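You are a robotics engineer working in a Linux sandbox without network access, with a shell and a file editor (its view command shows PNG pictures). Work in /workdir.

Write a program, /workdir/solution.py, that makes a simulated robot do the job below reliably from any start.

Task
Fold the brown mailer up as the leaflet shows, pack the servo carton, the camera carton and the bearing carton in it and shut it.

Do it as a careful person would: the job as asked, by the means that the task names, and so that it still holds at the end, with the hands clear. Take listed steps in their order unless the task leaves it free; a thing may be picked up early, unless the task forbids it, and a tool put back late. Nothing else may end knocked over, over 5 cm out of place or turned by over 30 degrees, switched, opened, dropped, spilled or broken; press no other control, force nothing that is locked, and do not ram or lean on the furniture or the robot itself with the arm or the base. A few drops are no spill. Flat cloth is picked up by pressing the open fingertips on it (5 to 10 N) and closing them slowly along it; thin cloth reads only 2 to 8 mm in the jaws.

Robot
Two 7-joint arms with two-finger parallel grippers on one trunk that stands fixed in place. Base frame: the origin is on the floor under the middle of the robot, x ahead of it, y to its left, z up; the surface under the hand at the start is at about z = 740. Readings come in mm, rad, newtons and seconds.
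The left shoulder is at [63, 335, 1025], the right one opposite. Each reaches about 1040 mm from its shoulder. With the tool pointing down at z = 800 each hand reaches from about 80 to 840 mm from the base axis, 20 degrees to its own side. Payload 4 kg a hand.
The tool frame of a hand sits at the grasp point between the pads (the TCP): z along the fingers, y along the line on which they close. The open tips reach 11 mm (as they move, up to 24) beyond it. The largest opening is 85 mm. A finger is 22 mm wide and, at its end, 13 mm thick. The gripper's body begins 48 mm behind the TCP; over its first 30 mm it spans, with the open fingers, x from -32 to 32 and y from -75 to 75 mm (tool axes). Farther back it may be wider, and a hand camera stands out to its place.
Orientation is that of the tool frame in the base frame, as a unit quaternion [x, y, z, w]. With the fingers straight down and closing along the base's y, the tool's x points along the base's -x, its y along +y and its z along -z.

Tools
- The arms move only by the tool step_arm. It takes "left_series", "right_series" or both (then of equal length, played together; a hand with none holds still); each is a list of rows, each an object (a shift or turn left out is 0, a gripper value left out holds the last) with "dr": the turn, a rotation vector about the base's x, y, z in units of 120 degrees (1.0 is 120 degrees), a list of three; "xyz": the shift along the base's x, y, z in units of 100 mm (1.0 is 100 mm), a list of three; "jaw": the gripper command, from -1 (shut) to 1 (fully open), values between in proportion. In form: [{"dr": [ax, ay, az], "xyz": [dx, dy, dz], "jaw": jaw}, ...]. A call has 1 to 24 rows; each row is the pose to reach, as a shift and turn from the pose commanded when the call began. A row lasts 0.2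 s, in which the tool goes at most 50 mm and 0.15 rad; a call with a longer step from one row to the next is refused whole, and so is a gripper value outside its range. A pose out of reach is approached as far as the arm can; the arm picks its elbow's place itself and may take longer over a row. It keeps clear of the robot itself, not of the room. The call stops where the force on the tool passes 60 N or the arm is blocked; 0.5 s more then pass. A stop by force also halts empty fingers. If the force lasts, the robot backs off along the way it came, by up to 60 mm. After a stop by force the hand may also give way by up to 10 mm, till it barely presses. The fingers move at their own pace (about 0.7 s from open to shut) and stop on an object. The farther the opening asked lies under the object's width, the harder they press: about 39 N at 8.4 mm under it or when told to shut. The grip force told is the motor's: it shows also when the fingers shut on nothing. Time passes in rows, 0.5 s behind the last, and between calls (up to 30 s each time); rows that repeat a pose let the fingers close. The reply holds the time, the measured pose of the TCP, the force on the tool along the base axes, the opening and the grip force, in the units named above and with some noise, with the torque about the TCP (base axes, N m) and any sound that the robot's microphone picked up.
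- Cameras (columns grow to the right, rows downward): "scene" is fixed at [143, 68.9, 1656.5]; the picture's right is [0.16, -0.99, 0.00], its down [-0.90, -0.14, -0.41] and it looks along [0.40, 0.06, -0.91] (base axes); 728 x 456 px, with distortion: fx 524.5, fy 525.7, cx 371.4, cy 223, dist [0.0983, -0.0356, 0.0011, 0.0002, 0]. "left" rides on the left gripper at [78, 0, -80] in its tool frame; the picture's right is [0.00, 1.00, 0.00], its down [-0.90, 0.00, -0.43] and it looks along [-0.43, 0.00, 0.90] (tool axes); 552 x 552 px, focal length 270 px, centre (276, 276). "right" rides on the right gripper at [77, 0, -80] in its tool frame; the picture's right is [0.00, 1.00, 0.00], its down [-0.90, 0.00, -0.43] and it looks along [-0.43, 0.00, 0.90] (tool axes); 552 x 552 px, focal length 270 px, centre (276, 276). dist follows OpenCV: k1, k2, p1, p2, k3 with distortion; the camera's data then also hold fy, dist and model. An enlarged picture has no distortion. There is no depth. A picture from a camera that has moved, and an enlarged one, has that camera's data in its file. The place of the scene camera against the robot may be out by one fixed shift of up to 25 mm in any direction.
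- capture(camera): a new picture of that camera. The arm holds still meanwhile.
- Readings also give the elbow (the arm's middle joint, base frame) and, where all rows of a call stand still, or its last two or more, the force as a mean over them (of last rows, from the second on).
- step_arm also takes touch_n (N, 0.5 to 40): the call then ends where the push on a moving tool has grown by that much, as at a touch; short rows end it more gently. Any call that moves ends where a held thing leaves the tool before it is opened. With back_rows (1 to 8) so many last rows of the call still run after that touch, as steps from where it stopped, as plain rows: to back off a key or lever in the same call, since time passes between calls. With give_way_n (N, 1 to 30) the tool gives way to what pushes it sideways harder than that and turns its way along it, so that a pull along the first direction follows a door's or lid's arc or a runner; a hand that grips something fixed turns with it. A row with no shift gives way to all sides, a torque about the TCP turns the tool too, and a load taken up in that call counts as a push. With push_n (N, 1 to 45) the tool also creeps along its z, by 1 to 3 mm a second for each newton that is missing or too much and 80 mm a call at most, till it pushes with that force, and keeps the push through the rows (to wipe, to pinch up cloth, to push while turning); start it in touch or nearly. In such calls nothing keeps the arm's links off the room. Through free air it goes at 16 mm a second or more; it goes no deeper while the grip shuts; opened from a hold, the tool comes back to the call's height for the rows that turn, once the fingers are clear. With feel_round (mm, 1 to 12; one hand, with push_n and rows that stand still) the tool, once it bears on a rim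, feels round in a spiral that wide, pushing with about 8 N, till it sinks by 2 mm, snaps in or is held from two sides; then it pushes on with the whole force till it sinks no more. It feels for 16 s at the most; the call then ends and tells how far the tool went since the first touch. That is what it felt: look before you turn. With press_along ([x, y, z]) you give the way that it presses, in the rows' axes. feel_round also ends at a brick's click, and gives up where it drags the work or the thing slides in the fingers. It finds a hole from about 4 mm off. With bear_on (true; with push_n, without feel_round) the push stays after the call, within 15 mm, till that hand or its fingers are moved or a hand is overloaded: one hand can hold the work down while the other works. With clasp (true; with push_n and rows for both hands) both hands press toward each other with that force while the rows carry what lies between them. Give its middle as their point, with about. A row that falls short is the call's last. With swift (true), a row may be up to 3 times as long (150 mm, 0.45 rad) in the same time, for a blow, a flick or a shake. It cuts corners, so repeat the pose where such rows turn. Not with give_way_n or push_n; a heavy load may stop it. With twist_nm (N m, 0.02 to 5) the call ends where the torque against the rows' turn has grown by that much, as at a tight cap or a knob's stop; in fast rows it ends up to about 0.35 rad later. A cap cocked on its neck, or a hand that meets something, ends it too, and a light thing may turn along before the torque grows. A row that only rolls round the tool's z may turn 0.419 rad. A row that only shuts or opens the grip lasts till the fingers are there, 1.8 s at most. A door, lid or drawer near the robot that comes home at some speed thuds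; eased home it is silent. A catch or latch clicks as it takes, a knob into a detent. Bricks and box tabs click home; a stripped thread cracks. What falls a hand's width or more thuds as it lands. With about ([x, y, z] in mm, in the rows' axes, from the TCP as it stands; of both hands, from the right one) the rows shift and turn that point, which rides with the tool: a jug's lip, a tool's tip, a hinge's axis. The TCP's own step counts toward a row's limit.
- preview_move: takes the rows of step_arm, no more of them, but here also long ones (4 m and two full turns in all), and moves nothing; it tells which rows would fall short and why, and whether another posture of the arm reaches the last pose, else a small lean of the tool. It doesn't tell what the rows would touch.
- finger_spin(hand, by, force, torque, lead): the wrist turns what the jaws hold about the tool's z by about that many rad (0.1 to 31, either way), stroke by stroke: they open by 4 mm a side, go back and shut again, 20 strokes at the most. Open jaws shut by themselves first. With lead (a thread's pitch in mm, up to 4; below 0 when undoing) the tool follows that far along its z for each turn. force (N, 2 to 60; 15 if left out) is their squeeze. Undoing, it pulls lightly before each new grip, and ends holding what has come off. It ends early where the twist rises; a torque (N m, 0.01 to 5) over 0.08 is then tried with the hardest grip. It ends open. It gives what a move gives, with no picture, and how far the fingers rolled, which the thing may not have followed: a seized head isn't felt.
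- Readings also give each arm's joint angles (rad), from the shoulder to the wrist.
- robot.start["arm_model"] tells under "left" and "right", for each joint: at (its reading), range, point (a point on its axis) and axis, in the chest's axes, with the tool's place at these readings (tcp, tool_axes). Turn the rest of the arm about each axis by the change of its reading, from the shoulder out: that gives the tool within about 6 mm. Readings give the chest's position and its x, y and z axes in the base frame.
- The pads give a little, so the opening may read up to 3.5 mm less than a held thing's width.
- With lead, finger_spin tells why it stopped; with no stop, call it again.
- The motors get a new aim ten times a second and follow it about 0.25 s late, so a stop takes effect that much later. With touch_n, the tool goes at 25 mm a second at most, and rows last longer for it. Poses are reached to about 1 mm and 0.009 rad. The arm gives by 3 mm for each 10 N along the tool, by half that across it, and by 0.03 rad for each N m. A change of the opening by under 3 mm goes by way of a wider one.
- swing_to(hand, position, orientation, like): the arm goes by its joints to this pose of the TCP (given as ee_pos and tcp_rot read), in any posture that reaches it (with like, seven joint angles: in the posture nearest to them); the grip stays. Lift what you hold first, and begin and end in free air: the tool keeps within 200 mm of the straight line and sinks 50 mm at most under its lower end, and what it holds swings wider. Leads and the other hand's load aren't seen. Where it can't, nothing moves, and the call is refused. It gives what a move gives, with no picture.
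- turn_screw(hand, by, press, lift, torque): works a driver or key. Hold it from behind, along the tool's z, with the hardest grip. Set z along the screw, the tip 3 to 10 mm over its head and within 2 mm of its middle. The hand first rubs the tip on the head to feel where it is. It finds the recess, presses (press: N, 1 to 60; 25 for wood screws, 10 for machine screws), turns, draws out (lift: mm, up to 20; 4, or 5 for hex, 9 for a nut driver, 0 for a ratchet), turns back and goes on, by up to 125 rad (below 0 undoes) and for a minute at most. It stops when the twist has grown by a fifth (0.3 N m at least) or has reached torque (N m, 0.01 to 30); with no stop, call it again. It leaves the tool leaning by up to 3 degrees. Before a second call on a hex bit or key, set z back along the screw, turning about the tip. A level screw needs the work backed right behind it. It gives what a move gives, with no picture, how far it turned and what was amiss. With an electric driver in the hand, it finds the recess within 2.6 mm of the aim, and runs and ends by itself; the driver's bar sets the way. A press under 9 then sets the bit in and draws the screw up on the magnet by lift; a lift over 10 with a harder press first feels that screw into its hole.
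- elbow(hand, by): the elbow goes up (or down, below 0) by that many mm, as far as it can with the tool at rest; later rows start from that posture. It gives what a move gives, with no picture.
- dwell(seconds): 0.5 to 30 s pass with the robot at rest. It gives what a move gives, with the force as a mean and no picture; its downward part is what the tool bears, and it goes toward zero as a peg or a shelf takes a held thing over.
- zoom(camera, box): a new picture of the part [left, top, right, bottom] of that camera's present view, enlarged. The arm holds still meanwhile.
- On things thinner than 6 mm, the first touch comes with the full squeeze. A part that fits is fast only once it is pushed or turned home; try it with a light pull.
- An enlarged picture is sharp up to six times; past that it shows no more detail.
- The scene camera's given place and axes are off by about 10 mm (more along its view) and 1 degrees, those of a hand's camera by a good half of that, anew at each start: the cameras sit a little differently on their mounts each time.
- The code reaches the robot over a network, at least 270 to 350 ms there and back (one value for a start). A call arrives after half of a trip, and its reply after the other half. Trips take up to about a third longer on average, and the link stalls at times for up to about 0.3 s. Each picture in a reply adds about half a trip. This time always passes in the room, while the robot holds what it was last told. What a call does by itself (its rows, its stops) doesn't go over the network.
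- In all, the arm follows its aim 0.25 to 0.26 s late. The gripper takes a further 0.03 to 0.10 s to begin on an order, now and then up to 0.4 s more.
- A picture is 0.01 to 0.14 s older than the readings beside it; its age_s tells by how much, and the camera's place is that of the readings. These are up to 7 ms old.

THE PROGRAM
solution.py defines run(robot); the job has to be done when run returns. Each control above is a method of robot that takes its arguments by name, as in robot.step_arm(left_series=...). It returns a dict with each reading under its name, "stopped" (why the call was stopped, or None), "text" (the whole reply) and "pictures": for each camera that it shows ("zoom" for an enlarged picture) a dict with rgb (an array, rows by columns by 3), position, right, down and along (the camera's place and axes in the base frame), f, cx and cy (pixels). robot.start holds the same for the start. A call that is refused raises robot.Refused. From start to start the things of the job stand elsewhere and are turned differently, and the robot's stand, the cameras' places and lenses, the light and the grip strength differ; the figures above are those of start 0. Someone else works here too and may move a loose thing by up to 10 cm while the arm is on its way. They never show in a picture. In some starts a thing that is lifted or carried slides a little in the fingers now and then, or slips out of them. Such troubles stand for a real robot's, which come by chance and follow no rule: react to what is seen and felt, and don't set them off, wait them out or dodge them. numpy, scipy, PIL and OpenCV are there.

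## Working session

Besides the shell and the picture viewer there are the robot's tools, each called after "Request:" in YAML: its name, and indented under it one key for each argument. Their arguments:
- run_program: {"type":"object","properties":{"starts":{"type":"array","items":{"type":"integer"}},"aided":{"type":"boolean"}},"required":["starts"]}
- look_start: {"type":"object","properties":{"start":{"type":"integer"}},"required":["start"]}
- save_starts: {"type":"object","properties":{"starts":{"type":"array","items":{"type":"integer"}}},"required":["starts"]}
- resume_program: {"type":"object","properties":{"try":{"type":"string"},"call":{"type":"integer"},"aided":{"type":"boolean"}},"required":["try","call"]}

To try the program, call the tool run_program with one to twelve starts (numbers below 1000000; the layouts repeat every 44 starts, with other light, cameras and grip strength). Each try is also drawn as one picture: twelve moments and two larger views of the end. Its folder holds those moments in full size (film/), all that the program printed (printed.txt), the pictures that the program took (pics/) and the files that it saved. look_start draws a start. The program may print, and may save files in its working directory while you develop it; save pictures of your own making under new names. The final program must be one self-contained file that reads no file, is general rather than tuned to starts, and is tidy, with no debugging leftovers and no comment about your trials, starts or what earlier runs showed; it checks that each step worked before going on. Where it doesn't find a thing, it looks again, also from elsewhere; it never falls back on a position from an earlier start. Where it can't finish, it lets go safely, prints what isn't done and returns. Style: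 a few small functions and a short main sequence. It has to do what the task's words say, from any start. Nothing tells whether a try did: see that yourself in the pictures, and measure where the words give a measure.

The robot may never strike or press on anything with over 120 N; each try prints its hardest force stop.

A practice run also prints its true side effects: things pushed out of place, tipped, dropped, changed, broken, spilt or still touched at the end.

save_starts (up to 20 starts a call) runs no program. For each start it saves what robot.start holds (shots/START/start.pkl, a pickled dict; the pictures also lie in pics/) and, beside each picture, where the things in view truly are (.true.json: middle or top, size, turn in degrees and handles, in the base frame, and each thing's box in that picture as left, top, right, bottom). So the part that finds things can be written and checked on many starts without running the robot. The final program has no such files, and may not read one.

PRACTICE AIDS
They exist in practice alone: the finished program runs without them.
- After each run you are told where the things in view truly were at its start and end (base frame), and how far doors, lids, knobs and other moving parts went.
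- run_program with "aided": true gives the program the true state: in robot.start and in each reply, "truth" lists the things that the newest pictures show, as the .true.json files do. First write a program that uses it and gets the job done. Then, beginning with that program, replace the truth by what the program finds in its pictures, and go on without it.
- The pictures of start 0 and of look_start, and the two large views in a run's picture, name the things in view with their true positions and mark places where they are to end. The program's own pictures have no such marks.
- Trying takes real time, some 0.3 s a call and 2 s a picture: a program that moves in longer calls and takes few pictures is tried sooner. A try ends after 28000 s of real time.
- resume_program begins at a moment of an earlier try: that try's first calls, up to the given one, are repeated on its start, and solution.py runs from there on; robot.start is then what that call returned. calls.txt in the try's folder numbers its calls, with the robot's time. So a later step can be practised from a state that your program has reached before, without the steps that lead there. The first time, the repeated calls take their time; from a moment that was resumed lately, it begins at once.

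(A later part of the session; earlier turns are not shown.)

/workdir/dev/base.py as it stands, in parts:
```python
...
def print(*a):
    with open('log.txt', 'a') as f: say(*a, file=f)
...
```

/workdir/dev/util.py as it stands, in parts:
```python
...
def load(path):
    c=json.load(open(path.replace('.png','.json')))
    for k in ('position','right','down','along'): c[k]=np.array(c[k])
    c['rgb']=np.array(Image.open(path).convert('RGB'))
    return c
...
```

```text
truly, parts that move: brown mailer left inner wall turns from 90 (shut) to 0 (open) degrees: -0 at the start, -0 to 126.6 on the way, 94.9 at the end; brown mailer left wall top turns from 90 (shut) to 0 (open) degrees: -0 at the start, -3.3 to 88 on the way, 84.4 at the end; brown mailer left outer wall turns from 90 (shut) to 0 (open) degrees: -0 at the start, -0.1 to 90.6 on the way, 89.6 at the end; brown mailer left back ear turns from 90 (shut) to 0 (open) degrees: 0 at the start, -0.9 to 146.7 on the way, 90 at the end; brown mailer left front ear turns from 90 (shut) to 0 (open) degrees: -0 at the start, -11.9 to 145.3 on the way, 89.8 at the end; brown mailer front wall turns from 90 (shut) to 0 (open) degrees: 0 at the start, 0 to 144.1 on the way, 90.4 at the end; brown mailer right outer wall turns from 90 (shut) to 0 (open) degrees: -0 at the start, -2.3 to 90.5 on the way, 89.6 at the end; brown mailer right back ear turns from 90 (shut) to 0 (open) degrees: 0 at the start, -7.6 to 148.9 on the way, 89.4 at the end
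The mailer is folded, packed and shut.

start 10: the program ran to its end; ended at 1249 s after 602 calls; force stops 0; side effects: none; picture: runs/068_start10/film.png
truly, at the start (base frame, mm): brown mailer middle [310.0, 168.0, 741.0], turned -88.0 degrees; servo carton middle [544.0, 12.0, 750.0], turned 102.0 degrees; brown mailer inside top [314.0, 169.0, 742.0], turned -88.0 degrees; camera carton middle [411.0, -66.0, 748.0], turned -138.0 degrees; bearing carton middle [492.0, -67.0, 748.0], turned 83.0 degrees; brown mailer left lid wing middle [468.0, 275.0, 741.0], turned to 0.0 degrees (shut 90.0, open 0.0); brown mailer right inner wall middle [317.0, -14.0, 741.0], turned to -0.0 degrees (shut 90.0, open 0.0); brown mailer left back ear middle [385.0, 278.0, 741.0], turned to 0.0 degrees (shut 90.0, open 0.0); brown mailer lid middle [471.0, 175.0, 741.0], turned to -0.0 degrees (shut 90.0, open 0.0); blue plug middle [478.0, -285.0, 745.0], turned -90.0 degrees; brown mailer right back ear middle [394.0, 65.0, 741.0], turned to 0.0 degrees (shut 90.0, open 0.0); brown mailer right wall top middle [316.0, 18.0, 741.0], turned to -0.0 degrees (shut 90.0, open 0.0); brown mailer right lid wing middle [476.0, 76.0, 741.0], turned to 0.0 degrees (shut 90.0, open 0.0); brown mailer tuck flap middle [548.0, 178.0, 741.0], turned to -0.0 degrees (shut 90.0, open 0.0); brown mailer back wall middle [391.0, 172.0, 741.0], turned to -0.0 degrees (shut 90.0, open 0.0); brown mailer right outer wall middle [315.0, 51.0, 741.0], turned to -0.0 degrees (shut 90.0, open 0.0)
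truly, at the end (base frame, mm): brown mailer middle [502.0, 195.0, 741.0], turned -84.0 degrees; pin cap middle [360.0, 518.0, 752.0], turned 90.0 degrees; pin cap middle [295.0, 518.0, 752.0], turned 90.0 degrees; gear arm middle [360.0, 595.0, 757.0], turned -90.0 degrees; gear cover middle [488.0, 528.0, 756.0], turned -90.0 degrees; parts board middle [410.0, 570.0, 747.0], turned -90.0 degrees; claw link middle [295.0, 595.0, 757.0], turned -90.0 degrees; brown mailer left wall top middle [493.0, 279.0, 802.0], turned to 82.9 degrees (shut 90.0, open 0.0); right claw finger middle [482.0, 612.0, 764.0], turned -90.0 degrees; brown mailer right wall top middle [511.0, 111.0, 802.0], turned to 85.7 degrees (shut 90.0, open 0.0); brown mailer left outer wall middle [493.0, 282.0, 772.0], turned to 89.6 degrees (shut 90.0, open 0.0); brown mailer left lid wing middle [495.0, 272.0, 777.0], turned to 90.7 degrees (shut 90.0, open 0.0); brown mailer left inner wall middle [494.0, 276.0, 773.0], turned to 96.4 degrees (shut 90.0, open 0.0); blue plug middle [478.0, -285.0, 745.0], turned -90.0 degrees; blue lead middle [371.0, -315.0, 742.0]; brown mailer right outer wall middle [511.0, 108.0, 772.0], turned to 89.6 degrees (shut 90.0, open 0.0)
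truly, parts that move: brown mailer left lid wing turns from 90 (shut) to 0 (open) degrees: 0 at the start, 0 to 162.7 on the way, 90.7 at the end; brown mailer right inner wall turns from 90 (shut) to 0 (open) degrees: -0 at the start, -0 to 127.5 on the way, 93.6 at the end; brown mailer left back ear turns from 90 (shut) to 0 (open) degrees: 0 at the start, -1 to 140.8 on the way, 90.1 at the end; brown mailer lid turns from 90 (shut) to 0 (open) degrees: -0 at the start, -0 to 91.6 on the way, 91.6 at the end; brown mailer right back ear turns from 90 (shut) to 0 (open) degrees: 0 at the start, -5.1 to 145.7 on the way, 89.5 at the end; brown mailer right wall top turns from 90 (shut) to 0 (open) degrees: -0 at the start, -3.8 to 88.3 on the way, 85.7 at the end; brown mailer right lid wing turns from 90 (shut) to 0 (open) degrees: 0 at the start, -1.2 to 164.3 on the way, 90.1 at the end; brown mailer tuck flap turns from 90 (shut) to 0 (open) degrees: -0 at the start, -38.6 to 113.7 on the way, 87.9 at the end
The mailer is folded, packed and shut.

start 54: the program ran to its end; ended at 1276 s after 599 calls; force stops 0; side effects: none; picture: runs/068_start54/film.png
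truly, at the start (base frame, mm): brown mailer middle [310.0, 169.0, 741.0], turned -88.0 degrees; servo carton middle [544.0, 13.0, 750.0], turned 102.0 degrees; brown mailer inside top [314.0, 169.0, 742.0], turned -88.0 degrees; camera carton middle [411.0, -66.0, 748.0], turned -138.0 degrees; bearing carton middle [492.0, -67.0, 748.0], turned 83.0 degrees; brown mailer left lid wing middle [467.0, 275.0, 741.0], turned to 0.0 degrees (shut 90.0, open 0.0); brown mailer left back ear middle [385.0, 278.0, 741.0], turned to 0.0 degrees (shut 90.0, open 0.0); brown mailer lid middle [471.0, 175.0, 741.0], turned to -0.0 degrees (shut 90.0, open 0.0); brown mailer back wall middle [391.0, 172.0, 741.0], turned to -0.0 degrees (shut 90.0, open 0.0); brown mailer left outer wall middle [305.0, 286.0, 741.0], turned to -0.0 degrees (shut 90.0, open 0.0); brown mailer left wall top middle [303.0, 319.0, 741.0], turned to -0.0 degrees (shut 90.0, open 0.0); brown mailer tuck flap middle [548.0, 178.0, 741.0], turned to -0.0 degrees (shut 90.0, open 0.0); brown mailer left inner wall middle [302.0, 351.0, 741.0], turned to -0.0 degrees (shut 90.0, open 0.0); blue plug middle [479.0, -285.0, 745.0], turned -90.0 degrees; gear cover middle [488.0, 528.0, 756.0], turned -90.0 degrees; brown mailer right inner wall middle [317.0, -14.0, 741.0], turned to -0.0 degrees (shut 90.0, open 0.0)
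truly, at the end (base frame, mm): brown mailer middle [498.0, 194.0, 741.0], turned -81.0 degrees; pin cap middle [360.0, 518.0, 752.0], turned 90.0 degrees; pin cap middle [295.0, 518.0, 752.0], turned 90.0 degrees; gear arm middle [360.0, 595.0, 757.0], turned -90.0 degrees; gear cover middle [488.0, 528.0, 756.0], turned -90.0 degrees; parts board middle [410.0, 570.0, 747.0], turned -90.0 degrees; claw link middle [295.0, 595.0, 757.0], turned -90.0 degrees; brown mailer left wall top middle [484.0, 277.0, 802.0], turned to 83.2 degrees (shut 90.0, open 0.0); right claw finger middle [482.0, 612.0, 764.0], turned -90.0 degrees; brown mailer left outer wall middle [484.0, 280.0, 772.0], turned to 89.6 degrees (shut 90.0, open 0.0); brown mailer right wall top middle [512.0, 111.0, 802.0], turned to 82.7 degrees (shut 90.0, open 0.0); brown mailer left inner wall middle [485.0, 274.0, 773.0], turned to 96.1 degrees (shut 90.0, open 0.0); blue plug middle [479.0, -285.0, 745.0], turned -90.0 degrees; blue lead middle [371.0, -315.0, 742.0]; brown mailer right outer wall middle [512.0, 108.0, 772.0], turned to 89.6 degrees (shut 90.0, open 0.0); brown mailer right lid wing middle [512.0, 119.0, 778.0], turned to 93.1 degrees (shut 90.0, open 0.0)
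truly, parts that move: brown mailer left lid wing turns from 90 (shut) to 0 (open) degrees: 0 at the start, 0 to 165.2 on the way, 90.8 at the end; brown mailer left back ear turns from 90 (shut) to 0 (open) degrees: 0 at the start, -1.2 to 142 on the way, 90.3 at the end; brown mailer lid turns from 90 (shut) to 0 (open) degrees: -0 at the start, -0 to 91.8 on the way, 91.5 at the end; brown mailer back wall turns from 90 (shut) to 0 (open) degrees: -0 at the start, -0.1 to 91.3 on the way, 90.5 at the end; brown mailer left outer wall turns from 90 (shut) to 0 (open) degrees: -0 at the start, -0.1 to 90.6 on the way, 89.6 at the end; brown mailer left wall top turns from 90 (shut) to 0 (open) degrees: -0 at the start, -3.7 to 84.4 on the way, 83.2 at the end; brown mailer tuck flap turns from 90 (shut) to 0 (open) degrees: -0 at the start, -40.8 to 119.3 on the way, 87.9 at the end; brown mailer left inner wall turns from 90 (shut) to 0 (open) degrees: -0 at the start, -0 to 126.1 on the way, 96.1 at the end
The mailer is folded, packed and shut.

start 69: the program ran to its end; ended at 1247 s after 579 calls; force stops 0; side effects: none; picture: runs/068_start69/film.png
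truly, at the start (base frame, mm): brown mailer middle [302.0, 108.0, 741.0], turned -85.0 degrees; servo carton middle [496.0, -80.0, 750.0], turned -127.0 degrees; brown mailer inside top [306.0, 108.0, 742.0], turned -85.0 degrees; camera carton middle [649.0, -53.0, 748.0], turned -156.0 degrees; bearing carton middle [369.0, -140.0, 748.0], turned 177.0 degrees; brown mailer left lid wing middle [454.0, 222.0, 741.0], turned to 0.0 degrees (shut 90.0, open 0.0); brown mailer tuck flap middle [540.0, 131.0, 741.0], turned to -0.0 degrees (shut 90.0, open 0.0); brown mailer lid middle [463.0, 123.0, 741.0], turned to -0.0 degrees (shut 90.0, open 0.0); brown mailer left back ear middle [372.0, 222.0, 741.0], turned to 0.0 degrees (shut 90.0, open 0.0); leaflet middle [744.0, 237.0, 873.0], turned -88.0 degrees; brown mailer back wall middle [384.0, 116.0, 741.0], turned to -0.0 degrees (shut 90.0, open 0.0); brown mailer right inner wall middle [320.0, -74.0, 741.0], turned to -0.0 degrees (shut 90.0, open 0.0); brown mailer right lid wing middle [473.0, 24.0, 741.0], turned to 0.0 degrees (shut 90.0, open 0.0); brown mailer right wall top middle [317.0, -42.0, 741.0], turned to -0.0 degrees (shut 90.0, open 0.0); brown mailer left outer wall middle [291.0, 225.0, 741.0], turned to -0.0 degrees (shut 90.0, open 0.0); brown mailer right back ear middle [392.0, 9.0, 741.0], turned to 0.0 degrees (shut 90.0, open 0.0)
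truly, at the end (base frame, mm): brown mailer middle [474.0, 140.0, 741.0], turned -78.0 degrees; pin cap middle [360.0, 468.0, 752.0], turned 90.0 degrees; gear arm middle [360.0, 545.0, 757.0], turned -90.0 degrees; pin cap middle [295.0, 468.0, 752.0], turned 90.0 degrees; claw link middle [295.0, 545.0, 757.0], turned -90.0 degrees; parts board middle [410.0, 520.0, 747.0], turned -90.0 degrees; gear cover middle [488.0, 478.0, 756.0], turned -90.0 degrees; brown mailer right wall top middle [492.0, 57.0, 802.0], turned to 86.1 degrees (shut 90.0, open 0.0); brown mailer right outer wall middle [492.0, 54.0, 772.0], turned to 89.6 degrees (shut 90.0, open 0.0); brown mailer right lid wing middle [492.0, 65.0, 778.0], turned to 90.4 degrees (shut 90.0, open 0.0); brown mailer right inner wall middle [491.0, 60.0, 773.0], turned to 93.2 degrees (shut 90.0, open 0.0); brown mailer left wall top middle [456.0, 222.0, 802.0], turned to 85.2 degrees (shut 90.0, open 0.0); brown mailer lid middle [476.0, 140.0, 800.0], turned to 92.3 degrees (shut 90.0, open 0.0); brown mailer tuck flap middle [427.0, 129.0, 772.0], turned to 87.2 degrees (shut 90.0, open 0.0); brown mailer front wall middle [424.0, 129.0, 771.0], turned to 91.2 degrees (shut 90.0, open 0.0); brown mailer left outer wall middle [455.0, 225.0, 772.0], turned to 89.6 degrees (shut 90.0, open 0.0)
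truly, parts that move: brown mailer left lid wing turns from 90 (shut) to 0 (open) degrees: 0 at the start, 0 to 164.1 on the way, 91.6 at the end; brown mailer tuck flap turns from 90 (shut) to 0 (open) degrees: -0 at the start, -36.3 to 117.2 on the way, 87.2 at the end; brown mailer lid turns from 90 (shut) to 0 (open) degrees: -0 at the start, -4.6 to 92.5 on the way, 92.3 at the end; brown mailer left back ear turns from 90 (shut) to 0 (open) degrees: 0 at the start, -0.9 to 150.5 on the way, 90 at the end; brown mailer back wall turns from 90 (shut) to 0 (open) degrees: -0 at the start, -0.1 to 92.4 on the way, 89.2 at the end; brown mailer right inner wall turns from 90 (shut) to 0 (open) degrees: -0 at the start, -0 to 129.1 on the way, 93.2 at the end; brown mailer right lid wing turns from 90 (shut) to 0 (open) degrees: 0 at the start, 0 to 164.6 on the way, 90.4 at the end; brown mailer right wall top turns from 90 (shut) to 0 (open) degrees: -0 at the start, -3.4 to 90.8 on the way, 86.1 at the end
The mailer is folded, packed and shut.

start 25: the program ran to its end; ended at 1255 s after 580 calls; force stops 0; side effects: none; picture: runs/068_start25/film.png
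truly, at the start (base frame, mm): brown mailer middle [302.0, 108.0, 741.0], turned -85.0 degrees; servo carton middle [496.0, -80.0, 750.0], turned -127.0 degrees; brown mailer inside top [306.0, 108.0, 742.0], turned -85.0 degrees; camera carton middle [649.0, -53.0, 748.0], turned -156.0 degrees; bearing carton middle [369.0, -140.0, 748.0], turned 177.0 degrees; blue plug middle [479.0, -335.0, 745.0], turned -90.0 degrees; blue plug middle [479.0, -395.0, 745.0], turned -90.0 degrees; blue lead middle [371.0, -365.0, 742.0]; brown mailer left lid wing middle [454.0, 222.0, 741.0], turned to 0.0 degrees (shut 90.0, open 0.0); brown mailer tuck flap middle [540.0, 131.0, 741.0], turned to -0.0 degrees (shut 90.0, open 0.0); brown mailer lid middle [463.0, 123.0, 741.0], turned to -0.0 degrees (shut 90.0, open 0.0); leaflet middle [744.0, 237.0, 873.0], turned -88.0 degrees; brown mailer left back ear middle [372.0, 222.0, 741.0], turned to 0.0 degrees (shut 90.0, open 0.0); brown mailer right inner wall middle [320.0, -74.0, 741.0], turned to -0.0 degrees (shut 90.0, open 0.0); red plug middle [479.0, -474.0, 746.0], turned -90.0 degrees; brown mailer back wall middle [384.0, 116.0, 741.0], turned to -0.0 degrees (shut 90.0, open 0.0)
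truly, at the end (base frame, mm): brown mailer middle [472.0, 144.0, 741.0], turned -78.0 degrees; pin cap middle [360.0, 468.0, 752.0], turned 90.0 degrees; gear arm middle [360.0, 545.0, 757.0], turned -90.0 degrees; pin cap middle [295.0, 468.0, 752.0], turned 90.0 degrees; claw link middle [295.0, 545.0, 757.0], turned -90.0 degrees; parts board middle [410.0, 520.0, 747.0], turned -90.0 degrees; gear cover middle [488.0, 478.0, 756.0], turned -90.0 degrees; brown mailer right wall top middle [490.0, 61.0, 802.0], turned to 88.7 degrees (shut 90.0, open 0.0); right claw finger middle [482.0, 562.0, 764.0], turned -90.0 degrees; brown mailer right lid wing middle [488.0, 69.0, 778.0], turned to 90.9 degrees (shut 90.0, open 0.0); brown mailer right outer wall middle [490.0, 58.0, 772.0], turned to 89.5 degrees (shut 90.0, open 0.0); brown mailer right inner wall middle [489.0, 64.0, 772.0], turned to 90.7 degrees (shut 90.0, open 0.0); brown mailer left wall top middle [453.0, 226.0, 802.0], turned to 84.5 degrees (shut 90.0, open 0.0); brown mailer lid middle [472.0, 144.0, 800.0], turned to 90.5 degrees (shut 90.0, open 0.0); brown mailer front wall middle [421.0, 133.0, 771.0], turned to 89.2 degrees (shut 90.0, open 0.0); brown mailer tuck flap middle [423.0, 133.0, 772.0], turned to 89.1 degrees (shut 90.0, open 0.0)
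truly, parts that move: brown mailer left lid wing turns from 90 (shut) to 0 (open) degrees: 0 at the start, 0 to 164.1 on the way, 91.5 at the end; brown mailer tuck flap turns from 90 (shut) to 0 (open) degrees: -0 at the start, -36.1 to 114.7 on the way, 89.1 at the end; brown mailer lid turns from 90 (shut) to 0 (open) degrees: -0 at the start, -4.5 to 90.7 on the way, 90.5 at the end; brown mailer left back ear turns from 90 (shut) to 0 (open) degrees: 0 at the start, -1.2 to 150 on the way, 89.4 at the end; brown mailer right inner wall turns from 90 (shut) to 0 (open) degrees: -0 at the start, -0 to 125 on the way, 90.7 at the end; brown mailer back wall turns from 90 (shut) to 0 (open) degrees: -0 at the start, -0.1 to 92.4 on the way, 91.2 at the end; brown mailer left inner wall turns from 90 (shut) to 0 (open) degrees: -0 at the start, -0 to 129.7 on the way, 94.8 at the end; brown mailer right wall top turns from 90 (shut) to 0 (open) degrees: -0 at the start, -3.4 to 90.6 on the way, 88.7 at the end
The mailer is folded, packed and shut.

start 29: the program ran to its end; ended at 1268 s after 568 calls; force stops 0; side effects: none; picture: runs/068_start29/film.png
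truly, at the start (base frame, mm): brown mailer middle [532.0, 154.0, 741.0], turned -168.0 degrees; servo carton middle [631.0, -133.0, 750.0], turned -45.0 degrees; brown mailer inside top [533.0, 150.0, 742.0], turned -168.0 degrees; camera carton middle [621.0, -231.0, 748.0], turned 53.0 degrees; bearing carton middle [714.0, -181.0, 748.0], turned 63.0 degrees; brown mailer front wall middle [515.0, 234.0, 741.0], turned to 0.0 degrees (shut 90.0, open 0.0); brown mailer right front ear middle [411.0, 211.0, 741.0], turned to -0.0 degrees (shut 90.0, open 0.0); brown mailer tuck flap middle [581.0, -79.0, 741.0], turned to -0.0 degrees (shut 90.0, open 0.0); brown mailer right outer wall middle [417.0, 130.0, 741.0], turned to -0.0 degrees (shut 90.0, open 0.0); brown mailer left front ear middle [620.0, 255.0, 741.0], turned to -0.0 degrees (shut 90.0, open 0.0); brown mailer right wall top middle [385.0, 123.0, 741.0], turned to -0.0 degrees (shut 90.0, open 0.0); brown mailer right lid wing middle [468.0, -25.0, 741.0], turned to 0.0 degrees (shut 90.0, open 0.0); brown mailer left outer wall middle [647.0, 179.0, 741.0], turned to -0.0 degrees (shut 90.0, open 0.0); pin cap middle [510.0, 418.0, 752.0], turned 90.0 degrees; brown mailer back wall middle [549.0, 74.0, 741.0], turned to -0.0 degrees (shut 90.0, open 0.0); pin cap middle [445.0, 418.0, 752.0], turned 90.0 degrees
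truly, at the end (base frame, mm): brown mailer middle [474.0, 145.0, 741.0], turned -79.0 degrees; claw link middle [445.0, 495.0, 757.0], turned -90.0 degrees; pin cap middle [445.0, 418.0, 752.0], turned 90.0 degrees; brown mailer right wall top middle [490.0, 62.0, 802.0], turned to 85.8 degrees (shut 90.0, open 0.0); gear arm middle [510.0, 495.0, 757.0], turned -90.0 degrees; pin cap middle [510.0, 418.0, 752.0], turned 90.0 degrees; brown mailer right outer wall middle [490.0, 59.0, 772.0], turned to 89.6 degrees (shut 90.0, open 0.0); brown mailer right lid wing middle [490.0, 70.0, 777.0], turned to 93.7 degrees (shut 90.0, open 0.0); brown mailer right inner wall middle [489.0, 65.0, 773.0], turned to 93.5 degrees (shut 90.0, open 0.0); parts board middle [560.0, 470.0, 747.0], turned -90.0 degrees; brown mailer left wall top middle [458.0, 228.0, 802.0], turned to 83.5 degrees (shut 90.0, open 0.0); brown mailer lid middle [476.0, 145.0, 800.0], turned to 92.5 degrees (shut 90.0, open 0.0); brown mailer front wall middle [424.0, 135.0, 771.0], turned to 90.8 degrees (shut 90.0, open 0.0); brown mailer tuck flap middle [426.0, 135.0, 771.0], turned to 86.9 degrees (shut 90.0, open 0.0); brown mailer left outer wall middle [458.0, 230.0, 772.0], turned to 89.6 degrees (shut 90.0, open 0.0); brown mailer left inner wall middle [459.0, 224.0, 773.0], turned to 95.8 degrees (shut 90.0, open 0.0)
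truly, parts that move: brown mailer front wall turns from 90 (shut) to 0 (open) degrees: 0 at the start, 0 to 146.7 on the way, 90.8 at the end; brown mailer right front ear turns from 90 (shut) to 0 (open) degrees: -0 at the start, -20.2 to 147.6 on the way, 89.4 at the end; brown mailer tuck flap turns from 90 (shut) to 0 (open) degrees: -0 at the start, -41.1 to 118.2 on the way, 86.9 at the end; brown mailer right outer wall turns from 90 (shut) to 0 (open) degrees: -0 at the start, -3.5 to 90.5 on the way, 89.6 at the end; brown mailer left front ear turns from 90 (shut) to 0 (open) degrees: -0 at the start, -19.1 to 147.4 on the way, 90.3 at the end; brown mailer right wall top turns from 90 (shut) to 0 (open) degrees: -0 at the start, -2.8 to 87.9 on the way, 85.8 at the end; brown mailer right lid wing turns from 90 (shut) to 0 (open) degrees: 0 at the start, -1.5 to 169.6 on the way, 93.7 at the end; brown mailer left outer wall turns from 90 (shut) to 0 (open) degrees: -0 at the start, -0 to 90.6 on the way, 89.6 at the end
The mailer is folded, packed and shut.

start 4: the program ran to its end; ended at 1250 s after 581 calls; force stops 0; side effects: none; picture: runs/068_start4/film.png
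truly, at the start (base frame, mm): brown mailer middle [341.0, 227.0, 741.0], turned -120.0 degrees; servo carton middle [385.0, -72.0, 750.0], turned 44.0 degrees; brown mailer inside top [344.0, 225.0, 742.0], turned -120.0 degrees; camera carton middle [481.0, -74.0, 748.0], turned 68.0 degrees; bearing carton middle [609.0, -19.0, 748.0], turned -126.0 degrees; gear cover middle [488.0, 528.0, 756.0], turned -90.0 degrees; brown mailer left inner wall middle [433.0, 385.0, 741.0], turned to -0.0 degrees (shut 90.0, open 0.0); right claw finger middle [482.0, 612.0, 764.0], turned -90.0 degrees; brown mailer left wall top middle [417.0, 357.0, 741.0], turned to -0.0 degrees (shut 90.0, open 0.0); leaflet middle [747.0, 261.0, 873.0], turned -94.0 degrees; parts board middle [410.0, 570.0, 747.0], turned -90.0 degrees; brown mailer left back ear middle [464.0, 279.0, 741.0], turned to 0.0 degrees (shut 90.0, open 0.0); brown mailer left outer wall middle [400.0, 329.0, 741.0], turned to -0.0 degrees (shut 90.0, open 0.0); pin cap middle [360.0, 518.0, 752.0], turned 90.0 degrees; brown mailer left lid wing middle [531.0, 231.0, 741.0], turned to 0.0 degrees (shut 90.0, open 0.0); gear arm middle [360.0, 595.0, 757.0], turned -90.0 degrees
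truly, at the end (base frame, mm): pin cap middle [360.0, 518.0, 752.0], turned 90.0 degrees; pin cap middle [295.0, 518.0, 752.0], turned 90.0 degrees; gear arm middle [360.0, 595.0, 757.0], turned -90.0 degrees; gear cover middle [488.0, 528.0, 756.0], turned -90.0 degrees; parts board middle [410.0, 570.0, 747.0], turned -90.0 degrees; claw link middle [295.0, 595.0, 757.0], turned -90.0 degrees; brown mailer right wall top middle [500.0, 65.0, 802.0], turned to 87.5 degrees (shut 90.0, open 0.0); right claw finger middle [482.0, 612.0, 764.0], turned -90.0 degrees; brown mailer right outer wall middle [500.0, 62.0, 772.0], turned to 89.6 degrees (shut 90.0, open 0.0); brown mailer right lid wing middle [500.0, 73.0, 777.0], turned to 91.3 degrees (shut 90.0, open 0.0); brown mailer right inner wall middle [499.0, 68.0, 773.0], turned to 91.8 degrees (shut 90.0, open 0.0); brown mailer left wall top middle [462.0, 230.0, 802.0], turned to 85.5 degrees (shut 90.0, open 0.0); blue plug middle [478.0, -285.0, 745.0], turned -90.0 degrees; brown mailer front wall middle [431.0, 136.0, 771.0], turned to 91.2 degrees (shut 90.0, open 0.0); brown mailer lid middle [483.0, 148.0, 800.0], turned to 93.0 degrees (shut 90.0, open 0.0); brown mailer tuck flap middle [434.0, 137.0, 771.0], turned to 86.4 degrees (shut 90.0, open 0.0)
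truly, parts that move: brown mailer left inner wall turns from 90 (shut) to 0 (open) degrees: -0 at the start, -0 to 128.1 on the way, 93.8 at the end; brown mailer left wall top turns from 90 (shut) to 0 (open) degrees: -0 at the start, -2.8 to 89.9 on the way, 85.5 at the end; brown mailer left back ear turns from 90 (shut) to 0 (open) degrees: 0 at the start, -1 to 148.9 on the way, 89.4 at the end; brown mailer left outer wall turns from 90 (shut) to 0 (open) degrees: -0 at the start, -0.1 to 90.5 on the way, 89.6 at the end; brown mailer left lid wing turns from 90 (shut) to 0 (open) degrees: 0 at the start, 0 to 163 on the way, 90.1 at the end; brown mailer left front ear turns from 90 (shut) to 0 (open) degrees: -0 at the start, -21.8 to 148.2 on the way, 90 at the end; brown mailer back wall turns from 90 (shut) to 0 (open) degrees: -0 at the start, -0.1 to 92.4 on the way, 89.3 at the end; brown mailer lid turns from 90 (shut) to 0 (open) degrees: -0 at the start, -3.9 to 93.2 on the way, 93 at the end
The mailer is folded, packed and shut.
```

```bash
cd /workdir; awk '/STEP 16/{f=1} f' runs/068_start13/log.txt | grep -v '  fit' | cut -c1-230; echo; awk '/STEP 21/{f=1} f' runs/068_start15/log.txt | grep -v '  fit' | cut -c1-200
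```

```text
#342 STEP 16 put_in right camera 22 -10 2.5 t=775 20:29:48
#348   carton camera [ 421. -191.   51.] err [1. 0. 1.] ('in', array([-117.8, -314.6,    8. ]), 0)
#350   carton camera [ 421.  -189.5   57. ] err [1.  1.5 7. ] ('in', array([-117.8, -314.6,    8. ]), 0)
#369   carton camera [433.  118.5  30.8] err [ 1.   1.5 -0.2] ('in', array([-20.4, -19.2,  10. ]), 0)
#369 STEP 17 slide_aside right camera -1 0 -14 t=821 20:30:24
#378   carton camera [439.   92.5  13.5] err [1.  1.5 0.5] ('in', array([-20. , -45.9,  10. ]), 0)
#378 STEP 18 put_in right bearing -14 14 2.5 t=836 20:30:35
#382   carton bearing [ 537.5 -192.5  144. ] err [1.5 1.5 1. ] ('in', array([  16.6, -345. ,    8. ]), 0)
#384   carton bearing [ 537.  -192.5  144. ] err [1.  1.5 1. ] ('in', array([  16.6, -345. ,    8. ]), 0)
#401   carton bearing [433.  156.5  11.2] err [ 1.   3.5 -1.8] ('in', array([-12.9,  16. ,  10. ]), 0)
#401 STEP 19 slide_aside right bearing 1 -5 -8 t=872 20:31:03
#410   carton bearing [433.5 201.5   9. ] err [ 1.5 14.5 13. ] ('in', array([-3.9, 54.3, 10. ]), 0)
#410 STEP 20 put_in right servo 4 4.5 10.5 t=888 20:31:17
#414   carton servo [ 315.  -151.5  138.8] err [0.  0.5 0.8] ('in', array([-194.2, -249.7,   10. ]), 0)
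#416   carton servo [ 315.  -150.5  138.8] err [0.  1.5 0.8] ('in', array([-194.2, -249.7,   10. ]), 0)
#423 held-stop
#425 FAILED the servo carton is not in the fingers [-15 224 141] F[0 0 0] [-15   4  86] F[ 0 -1  0] [-67.  56. -97. 120.  52.  69. 118.] [ 23.  72. -85.  83.  86.  87.  88.]
#438   carton servo None err None ('in', array([ -15.8, -134.9,   10. ]), 0)
#441   carton servo [465.    0.5  12.8] err [ 2.   0.5 -0.2] ('in', array([ -15.8, -134.9,   10. ]), 0)
#443   carton servo [464.5   1.   12.8] err [ 1.5  1.  -0.2] ('in', array([ -15.8, -134.9,   10. ]), 0)
#445 FAILED the right hand falls short of its aim [-24 220 140] F[0 0 0] [ -14 -125   55] F[ 0  2 28] [-67.  55. -98. 122.  52.  69. 115.] [  2.  74. -84. 103.  90.  79.  87.]
#457   carton servo [464.    1.   12.8] err [ 1.   1.  -0.2] ('in', array([  -7.3, -130.3,   10. ]), 0)
#459 FAILED the right hand falls short of its aim [-21 215 142] F[0 0 0] [ -13 -136   49] F[ 2 -3 14] [-66.  57. -99. 121.  53.  71. 113.] [  3.  74. -84.  97.  84.  81.  94.]
#471   carton servo [464.5   1.   12.8] err [ 1.5  1.  -0.2] ('in', array([  -1.4, -125. ,   10. ]), 0)
#473   carton servo [464.   -1.    9.8] err [ 0.   1.  -0.2] ('in', array([   2.3, -111.6,   10. ]), 0)
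#477 FAILED the servo carton is not in the fingers [-23 222 143] F[ 0  0 -1] [ -16 -137   52] F[ 0 -1 -1] [ -67.   58. -101.  122.   54.   72.  112.] [  3.  72. -83.  96.  80.  81.  92.]
#492 END t=1019 20:33:11

#457 STEP 21 fold_wing left t=988 20:32:52
#482  confirm left wing 90 | Fr 87/87 Ba 86/86 Li -0/-5 LFE 89/87 LBE 89/90 LW 89/90 LO 90/89 LR 90/85 LI 90/95 RFE 91/90 RBE 91/90 RW 1/6 RO 90/90 RR 89/85 RI 90/95
#482 STEP 22 fold_tuck right t=1051 20:34:05
#483 held-stop
#516  confirm tuck 55 | Fr 87/87 Ba 86/86 Tu 56/55 LFE 90/90 LBE 90/90 LW 89/87 LO 90/88 LR 90/85 LI 90/95 RR 89/85
#516 STEP 23 fold_wing right t=1162 20:35:55
#529  confirm right wing 90 | Fr 87/87 Ba 91/88 Li -1/5 Tu 56/52 LW 89/90 LO 90/90 LR 90/85 RFE 89/88 RW 93/90 RO 90/88 RR 88/85 RI 91/95
#529 STEP 24 shut right t=1193 20:36:35
#534 PEEK [ 91 -15 150] F[0 0 0] Fr 87 Ba 91 Li -1 Tu 56 LW 89 RW 93 [array([ 23., -44.,  11.]), array([ 7.,  4., 13.])]
#537 PEEK [-24 -15 124] F[1 1 1] Fr 87 Ba 91 Li 50 Tu 56 LW 89 RW 93 [array([ 23., -43.,  10.]), array([ 7.,  5., 13.])]
#540 PEEK [-32 -15 124] F[0 0 0] Fr 87 Ba 91 Li 44 Tu 59 LW 89 RW 93 []
#541 held-stop
#545 PEEK [-14 -15 108] F[0 0 2] Fr 87 Ba 91 Li 50 Tu 84 LW 89 RW 93 []
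#548 PEEK [-25 -15  82] F[-2 -1  1] Fr 87 Ba 91 Li 68 Tu 78 LW 89 RW 93 []
#551 PEEK [-44 -15  76] F[0 0 2] Fr 87 Ba 91 Li 79 Tu 58 LW 89 RW 93 []
#554 PEEK [-43 -15  65] F[ 2 -2  9] Fr 87 Ba 91 Li 86 Tu 31 LW 89 RW 93 []
#555 FAILED the lid does not go down [-17  97   3] F[-3  2 29] [-43 -15  65] F[ 2 -2  8] [ -39.   54.  -55.  123.   62.   28. -160.] [ 22.  58. -53.  78.  45.  60.  24.]
#560 held-stop
#585 PEEK [ 92 -16 149] F[-1  0  0] Fr 87 Ba 91 Li 53 Tu 45 LW 89 RW 93 []
#588 PEEK [-25 -16 123] F[0 0 0] Fr 87 Ba 91 Li 53 Tu 45 LW 89 RW 93 []
#591 PEEK [-33 -16 124] F[0 0 0] Fr 87 Ba 91 Li 53 Tu 45 LW 89 RW 93 []
#594 PEEK [-15 -15 108] F[-3  0  1] Fr 87 Ba 84 Li 64 Tu 83 LW 89 RW 93 []
#597 PEEK [-28 -15  85] F[-7 -5  7] Fr 88 Ba 84 Li 82 Tu 68 LW 89 RW 93 []
#600 PEEK [-44 -15  76] F[0 0 1] Fr 88 Ba 86 Li 83 Tu 58 LW 89 RW 93 []
#603 PEEK [-43 -15  65] F[1 0 8] Fr 88 Ba 87 Li 90 Tu 28 LW 89 RW 93 []
#604 FAILED the lid does not go down [-13  92  59] F[-2  2 30] [-43 -15  65] F[1 0 7] [ -44.   51.  -65.  120.   52.   35. -156.] [ 19.  64. -62.  74.  53.  66.  26.]
#609 held-stop
#633 PEEK [ 93 -16 151] F[0 0 0] Fr 88 Ba 87 Li 56 Tu 45 LW 89 RW 93 []
#636 PEEK [-23 -15 124] F[1 0 0] Fr 88 Ba 87 Li 56 Tu 45 LW 89 RW 93 []
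#639 PEEK [-32 -15 125] F[0 0 0] Fr 88 Ba 87 Li 56 Tu 45 LW 89 RW 93 []
#642 PEEK [-14 -14 109] F[-2 -1  2] Fr 88 Ba 84 Li 59 Tu 93 LW 89 RW 93 []
#645 PEEK [-25 -15  83] F[-2  0  0] Fr 88 Ba 84 Li 76 Tu 95 LW 89 RW 93 []
#648 PEEK [-43 -14  77] F[1 1 1] Fr 88 Ba 84 Li 85 Tu 91 LW 89 RW 93 []
#651 PEEK [-45 -15  62] F[ 0 -1  1] Fr 88 Ba 84 Li 98 Tu 81 LW 89 RW 93 []
#658 PEEK [-63 -30  49] F[-2 -2  1] Fr 89 Ba 84 Li 98 Tu 81 LW 89 RW 93 []
#661 PEEK [-82 -30  50] F[0 0 0] Fr 89 Ba 84 Li 98 Tu 81 LW 89 RW 93 []
#665  confirm lid 94 | Fr 89/89 Ba 84/84 Li 98/94 Tu 81/88 LBE 90/90 LW 89/90 LO 90/90 LR 89/85 LI 90/95 RFE 89/90 RBE 89/90 RW 93/90 RO 90/89 RR 87/85 RI 92/95
#667 held-stop
#670 END t=1491 20:41:09
```

```bash
cd /workdir; for s in 0 66 38 14 10 54 69 25 29 4; do echo "== $s"; grep PEEK runs/068_start$s/log.txt | sed -n 2,7p | sed -E 's/\[array.*//; s/\[\]//; s/ +/ /g; s/#[0-9]+ PEEK //; s/LW.*//' | tr '\n' '|' | cut -c1-420; echo; done; grep -c . runs/068_start15/calls.txt; ls runs/068_start15/pics | tail -5
```

```text
== 0
[-24 -16 126] F[0 0 2] Fr 87 Ba 91 Li 49 Tu 57 |[-33 -16 126] F[0 0 1] Fr 87 Ba 91 Li 42 Tu 62 |[-14 -15 109] F[-3 0 3] Fr 87 Ba 91 Li 42 Tu 113 |[-25 -16 82] F[0 0 2] Fr 87 Ba 91 Li 62 Tu 115 |[-43 -16 78] F[1 0 2] Fr 87 Ba 91 Li 75 Tu 100 |[-45 -15 60] F[1 1 1] Fr 87 Ba 91 Li 91 Tu 88 |

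== 66
[-23 -15 126] F[-1 0 2] Fr 88 Ba 91 Li 48 Tu 59 |[-32 -16 126] F[0 0 1] Fr 88 Ba 91 Li 41 Tu 62 |[-14 -15 109] F[-2 2 2] Fr 88 Ba 91 Li 41 Tu 115 |[-25 -15 83] F[-2 1 2] Fr 88 Ba 91 Li 60 Tu 118 |[-43 -15 78] F[ 0 -1 2] Fr 88 Ba 91 Li 74 Tu 101 |[-43 -15 64] F[1 0 5] Fr 88 Ba 91 Li 90 Tu 90 |

== 38
[-23 -15 124] F[-2 1 2] Fr 86 Ba 91 Li 51 Tu 58 |[-33 -16 124] F[0 0 1] Fr 86 Ba 91 Li 44 Tu 60 |[-16 -15 108] F[-2 -1 3] Fr 86 Ba 91 Li 44 Tu 112 |[-26 -16 82] F[0 0 2] Fr 86 Ba 91 Li 63 Tu 114 |[-45 -15 76] F[0 0 0] Fr 86 Ba 91 Li 78 Tu 98 |[-46 -16 61] F[0 0 4] Fr 86 Ba 91 Li 91 Tu 88 |

== 14
[-23 -15 125] F[-1 1 2] Fr 85 Ba 91 Li 50 Tu 56 |[-32 -15 125] F[0 0 0] Fr 85 Ba 91 Li 44 Tu 59 |[-13 -16 109] F[-3 0 2] Fr 85 Ba 91 Li 42 Tu 114 |[-25 -16 82] F[-1 2 1] Fr 85 Ba 91 Li 63 Tu 115 |[-44 -15 77] F[ 1 -1 0] Fr 85 Ba 91 Li 77 Tu 98 |[-45 -16 61] F[0 0 2] Fr 85 Ba 91 Li 91 Tu 88 |

== 10
[-25 -15 123] F[0 0 2] Fr 87 Ba 91 Li 51 Tu 57 |[-33 -14 124] F[0 0 1] Fr 87 Ba 91 Li 44 Tu 58 |[-15 -16 109] F[-3 -1 2] Fr 87 Ba 91 Li 44 Tu 112 |[-25 -15 83] F[-1 -2 2] Fr 87 Ba 91 Li 63 Tu 114 |[-44 -16 77] F[2 0 2] Fr 86 Ba 91 Li 77 Tu 99 |[-45 -15 61] F[0 0 3] Fr 86 Ba 91 Li 91 Tu 88 |

== 54
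[-22 -16 124] F[0 1 2] Fr 86 Ba 91 Li 51 Tu 55 |[-30 -16 124] F[0 0 1] Fr 86 Ba 91 Li 46 Tu 56 |[-12 -16 108] F[-3 0 2] Fr 86 Ba 91 Li 42 Tu 116 |[-23 -15 81] F[-1 0 2] Fr 86 Ba 91 Li 62 Tu 119 |[-40 -16 76] F[2 0 2] Fr 86 Ba 91 Li 77 Tu 99 |[-43 -16 61] F[1 0 3] Fr 86 Ba 91 Li 91 Tu 88 |

== 69
[-24 -16 125] F[0 0 2] Fr 88 Ba 91 Li 50 Tu 58 |[-33 -15 125] F[0 0 0] Fr 88 Ba 91 Li 42 Tu 63 |[-14 -14 109] F[-2 -1 1] Fr 88 Ba 91 Li 42 Tu 114 |[-24 -15 83] F[0 0 1] Fr 88 Ba 91 Li 61 Tu 117 |[-44 -15 77] F[ 1 -1 1] Fr 88 Ba 91 Li 76 Tu 100 |[-45 -14 62] F[0 1 2] Fr 88 Ba 91 Li 90 Tu 89 |

== 25
[-25 -17 125] F[0 2 2] Fr 86 Ba 91 Li 50 Tu 58 |[-32 -18 126] F[0 0 1] Fr 86 Ba 91 Li 43 Tu 60 |[-14 -17 108] F[-2 -2 3] Fr 86 Ba 91 Li 44 Tu 113 |[-25 -17 83] F[-1 1 2] Fr 86 Ba 91 Li 62 Tu 115 |[-44 -17 77] F[1 1 2] Fr 86 Ba 91 Li 76 Tu 99 |[-45 -17 61] F[0 1 2] Fr 86 Ba 91 Li 91 Tu 89 |

== 29
[-25 -14 123] F[-1 0 2] Fr 87 Ba 91 Li 52 Tu 57 |[-33 -14 123] F[0 0 0] Fr 87 Ba 91 Li 45 Tu 60 |[-14 -14 108] F[-2 0 2] Fr 87 Ba 91 Li 43 Tu 118 |[-25 -15 80] F[-1 1 2] Fr 87 Ba 91 Li 63 Tu 118 |[-44 -14 75] F[ 0 -1 0] Fr 87 Ba 91 Li 78 Tu 98 |[-45 -15 60] F[-1 0 5] Fr 87 Ba 91 Li 91 Tu 88 |

== 4
[-22 -16 124] F[0 0 0] Fr 88 Ba 91 Li 51 Tu 58 |[-32 -15 125] F[0 0 1] Fr 88 Ba 91 Li 44 Tu 59 |[-13 -15 108] F[-2 -1 2] Fr 88 Ba 91 Li 43 Tu 117 |[-24 -16 82] F[-1 0 1] Fr 88 Ba 91 Li 62 Tu 118 |[-42 -16 77] F[ 1 -1 2] Fr 88 Ba 91 Li 76 Tu 100 |[-44 -16 61] F[0 0 2] Fr 88 Ba 91 Li 91 Tu 88 |

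670
704_left.png
707_right.json
707_right.png
708_scene.json
708_scene.png
```

```bash
cd /workdir; cat dev/pp.py; python3 dev/pp.py 068_15:540,545,548,551
```

```text
exec(open('dev/ov.py').read().split("if __name__")[0])
cams={k:Camera() for k in ('left','right','scene')}; ims=[]
for a in sys.argv[1:]:
    r,ns=a.split(':')
    for n in ns.split(','):
        im=np.array(load_view(r,int(n),cams).picture['rgb']).copy(); cv2.putText(im,r+' '+n,(100,20),0,.6,(255,255,0),2); ims.append(im)
sheet(ims,min(len(ims),4 if len(ims)!=6 else 3))
im=Image.open('dev/s.png'); k=min(1,1500/im.width); im.resize((int(im.width*k),int(im.height*k)),Image.LANCZOS).save('dev/s.png')
```

```bash
cd /workdir; dev/J 068_start15 457 556 | awk 'NR<14 || (NR>24 && NR<40) || NR>66'; sed -n 536,546p runs/068_start15/calls.txt
```

```text
#458 | [-18 221 140] F[-1 0 0] | [-21 -221 140] F[0 0 0] 
#459 | swing | [-18 221 140] F[0 0 -1] | [-21 -221 139] F[0 0 0] 
#460 | [-18 221 140] F[0 0 0] | [-25 -220 140] F[0 1 0] 
#461 | [-18 221 140] F[0 -1 1] | [-25 -104 100] F[0 0 0] 
#463 | [-18 221 140] F[0 0 0] | [-25 -93 69] F[0 0 0] 
#464 | [-18 221 140] F[0 -1 0] | [-15 -93 69] F[0 0 -1] 
#466 | [-18 221 140] F[0 -1 0] | [-15 -94 69] F[0 0 0] 
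#467 | [-18 221 140] F[0 0 -1] | [-14 -93 61] F[0 0 0] 
#468 | [-19 221 141] F[0 0 0] | [-14 -92 59] F[-3 -5 24] 
#469 | [-18 220 150] F[1 0 0] | [-14 -92 60] F[-3 -7 33] 
#470 | [110 190 150] F[0 0 -1] | [-14 -92 58] F[-2 -6 30] 
#471 | [109 99 149] F[0 0 -1] | [-14 -91 58] F[-3 -5 30] 
#473 | [105 154 104] F[0 -1 1] | [-15 -93 58] F[-3 -6 30] 
#487 | [-21 220 141] F[0 0 0] | [-19 -222 140] F[0 0 0] 
#488 | swing | [-21 220 141] F[1 1 0] | [-19 -222 140] F[0 -1 0] 
#489 | [-25 220 140] F[1 0 0] | [-19 -222 140] F[0 -1 0] 
#490 | [-25 105 100] F[1 0 0] | [-20 -222 140] F[0 0 0] 
#492 | [-26 92 69] F[0 0 0] | [-19 -222 140] F[0 0 0] 
#493 | [-14 93 69] F[1 1 0] | [-19 -222 140] F[0 0 0] 
#495 | [-15 93 69] F[0 -1 0] | [-20 -222 140] F[0 0 0] 
#496 | [-15 94 61] F[0 -1 0] | [-20 -222 140] F[0 1 0] 
#497 | [-14 93 59] F[-3 4 26] | [-21 -222 140] F[0 0 0] 
#498 | [-14 93 59] F[-4 4 29] | [-21 -221 250] F[1 1 0] 
#499 | [-14 92 59] F[-3 4 29] | [62 -20 252] F[0 1 1] 
#501 | swing | [-13 93 59] F[-3 3 29] | [63 -19 252] F[0 -1 -1] 
#502 | [-13 93 59] F[-3 2 28] | [58 -150 240] F[0 0 0] 
#503 | swing | [-13 93 59] F[-3 2 30] | [58 -150 240] F[-1 0 0] 
#504 | [-13 93 59] F[-2 2 28] | [59 -149 187] F[0 -1 0] 
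#546 | [-17 97 3] F[-2 3 30] | [-25 -15 82] F[-2 -1 1] 
#549 | [-17 97 3] F[-3 2 29] | [-44 -15 76] F[0 0 2] 
#552 | [-17 97 3] F[-3 3 29] | [-43 -15 65] F[2 -2 9] 
#555 | dwell | [-17 97 3] F[-3 2 29] | [-43 -15 65] F[2 -2 8] 
#556 | [-17 97 3] F[-3 3 29] | [-44 -14 64] F[0 0 6] 
536 1204.0 s capture
537 1204.6 s capture
538 1206.6 s step_arm
539 1207.1 s capture
540 1207.7 s capture
541 1209.2 s step_arm
542 1211.4 s step_arm
543 1214.2 s step_arm
544 1214.6 s capture
545 1215.2 s capture
546 1218.6 s step_arm
```

View /workdir/dev/s.png

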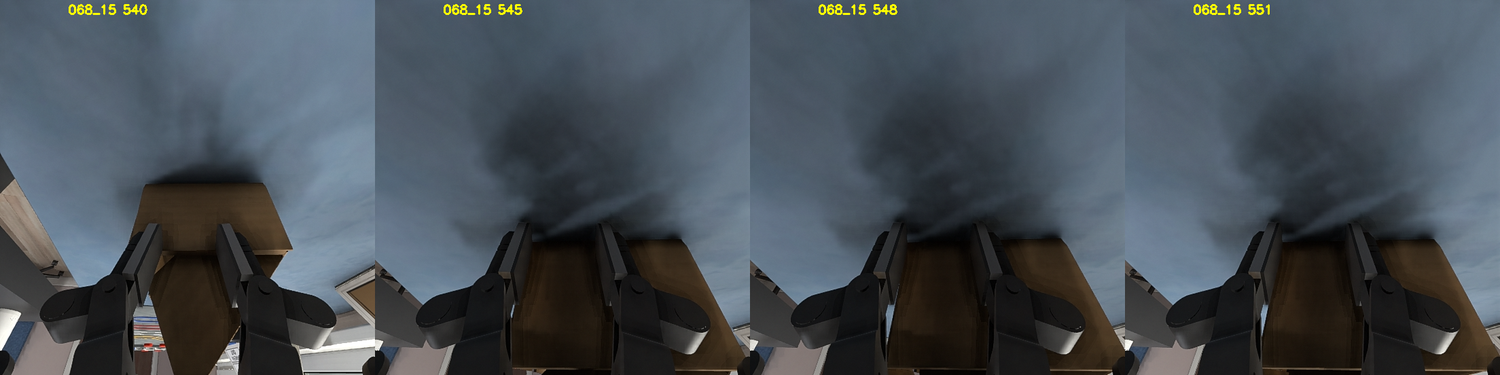

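```bash
cd /workdir; dev/J 068_start15 529 546; python3 - <<'E'
import pickle
f=open('/workdir/runs/068_start15/trace.pk','rb')
while True:
    try: r=pickle.load(f)
    except EOFError: break
    if r[0] in (483,541,542,543,560,609): print(r[0],r[1],{k:(len(v) if 'series' in k else v) for k,v in r[2].items()},r[3].get('stopped'),r[3]['left_opening'],r[3]['right_opening'],r[3]['left_grip_force'],r[3]['right_grip_force'])
E
for s in 068_start*; do :; done; for d in runs/068_start* runs/066_start*; do echo -n "$(basename $d): "; awk '/STEP/{s=$3 $4} /held-stop/{printf "%s ", s}' $d/log.txt; echo; done
```

```text
#530 | [-15 95 57] F[-1 1 30] | [110 -100 149] F[0 0 0] 
#532 | [-15 95 57] F[0 1 30] | [91 -15 150] F[0 0 0] 
#535 | [-15 95 57] F[-2 1 30] | [-24 -15 124] F[1 1 1] 
#538 | [-15 95 57] F[-1 1 30] | [-32 -15 124] F[0 0 0] 
#541 | [-18 97 42] F[0 -1 -1] | [-30 -14 121] F[0 0 1] 
#542 | [-17 97 4] F[0 1 5] | [-30 -15 121] F[0 1 1] 
#543 | [-18 97 3] F[-2 3 29] | [-14 -15 108] F[0 0 2] 
#546 | [-17 97 3] F[-2 3 30] | [-25 -15 82] F[-2 -1 1] 
483 step_arm {'right_series': 1} stopped in row 1 (right hand): the held thing left the tool; the commanded pose is now the measured one 0.2 39.9 21.1 0.0
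541 step_arm {'right_series': 9} stopped in row 3 (left hand): the held thing left the tool; the commanded pose is now the measured one 40.2 42.7 0.1 0.5
542 step_arm {'left_series': 6, 'push_n': 30, 'press_along': [0, 0, -1], 'bear_on': True} None 41.1 42.7 1.8 0.1
543 step_arm {'right_series': 7} None 40.9 36.5 4.6 0.4
560 step_arm {'left_series': 1} stopped in row 1 (left hand): the held thing left the tool; the commanded pose is now the measured one 39.8 83.6 0.1 0.1
609 step_arm {'left_series': 1} stopped in row 1 (left hand): the held thing left the tool; the commanded pose is now the measured one 39.5 85.4 0.0 0.0
068_start0: 2raise_front 5raise_back 22fold_tuck 24shut 
068_start10: 2raise_front 5raise_back 22fold_tuck 24shut 
068_start13: 2raise_front 5raise_back 14lock_side 20put_in 
068_start14: 2raise_front 5raise_back 22fold_tuck 24shut 
068_start15: 2raise_front 5raise_back 15lock_side 22fold_tuck 24shut 24shut 24shut 24shut 
068_start25: 2raise_front 5raise_back 22fold_tuck 24shut 
068_start29: 2raise_front 5raise_back 14lock_side 22fold_tuck 24shut 
068_start38: 2raise_front 5raise_back 14lock_side 22fold_tuck 24shut 
068_start4: 2raise_front 5raise_back 22fold_tuck 24shut 
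068_start54: 2raise_front 5raise_back 15lock_side 22fold_tuck 24shut 
068_start66: 2raise_front 5raise_back 22fold_tuck 24shut 
068_start69: 2raise_front 5raise_back 22fold_tuck 24shut 
066_start0: 2raise_front 2raise_front 5raise_back 5raise_back 14lock_side 22fold_tuck 24shut 24shut 
066_start10: 2raise_front 2raise_front 2raise_front 2raise_front 5raise_back 5raise_back 22fold_tuck 24shut 
066_start13: 2raise_front 2raise_front 5raise_back 5raise_back 
066_start14: 2raise_front 2raise_front 5raise_back 5raise_back 22fold_tuck 24shut 
066_start15: 2raise_front 2raise_front 5raise_back 5raise_back 
066_start25: 2raise_front 2raise_front 5raise_back 5raise_back 22fold_tuck 24shut 
066_start27: 2raise_front 2raise_front 5raise_back 5raise_back 22fold_tuck 24shut 
066_start29: 2raise_front 2raise_front 5raise_back 5raise_back 5raise_back 15lock_side 22fold_tuck 24shut 
066_start31: 1make_room 2raise_front 2raise_front 5raise_back 5raise_back 14lock_side 15lock_side 22fold_tuck 24shut 
066_start36: 2raise_front 2raise_front 5raise_back 5raise_back 22fold_tuck 24shut 
066_start38: 2raise_front 2raise_front 5raise_back 5raise_back 14lock_side 22fold_tuck 24shut 
066_start66: 2raise_front 2raise_front 5raise_back 5raise_back 14lock_side 22fold_tuck 24shut 24shut 
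```

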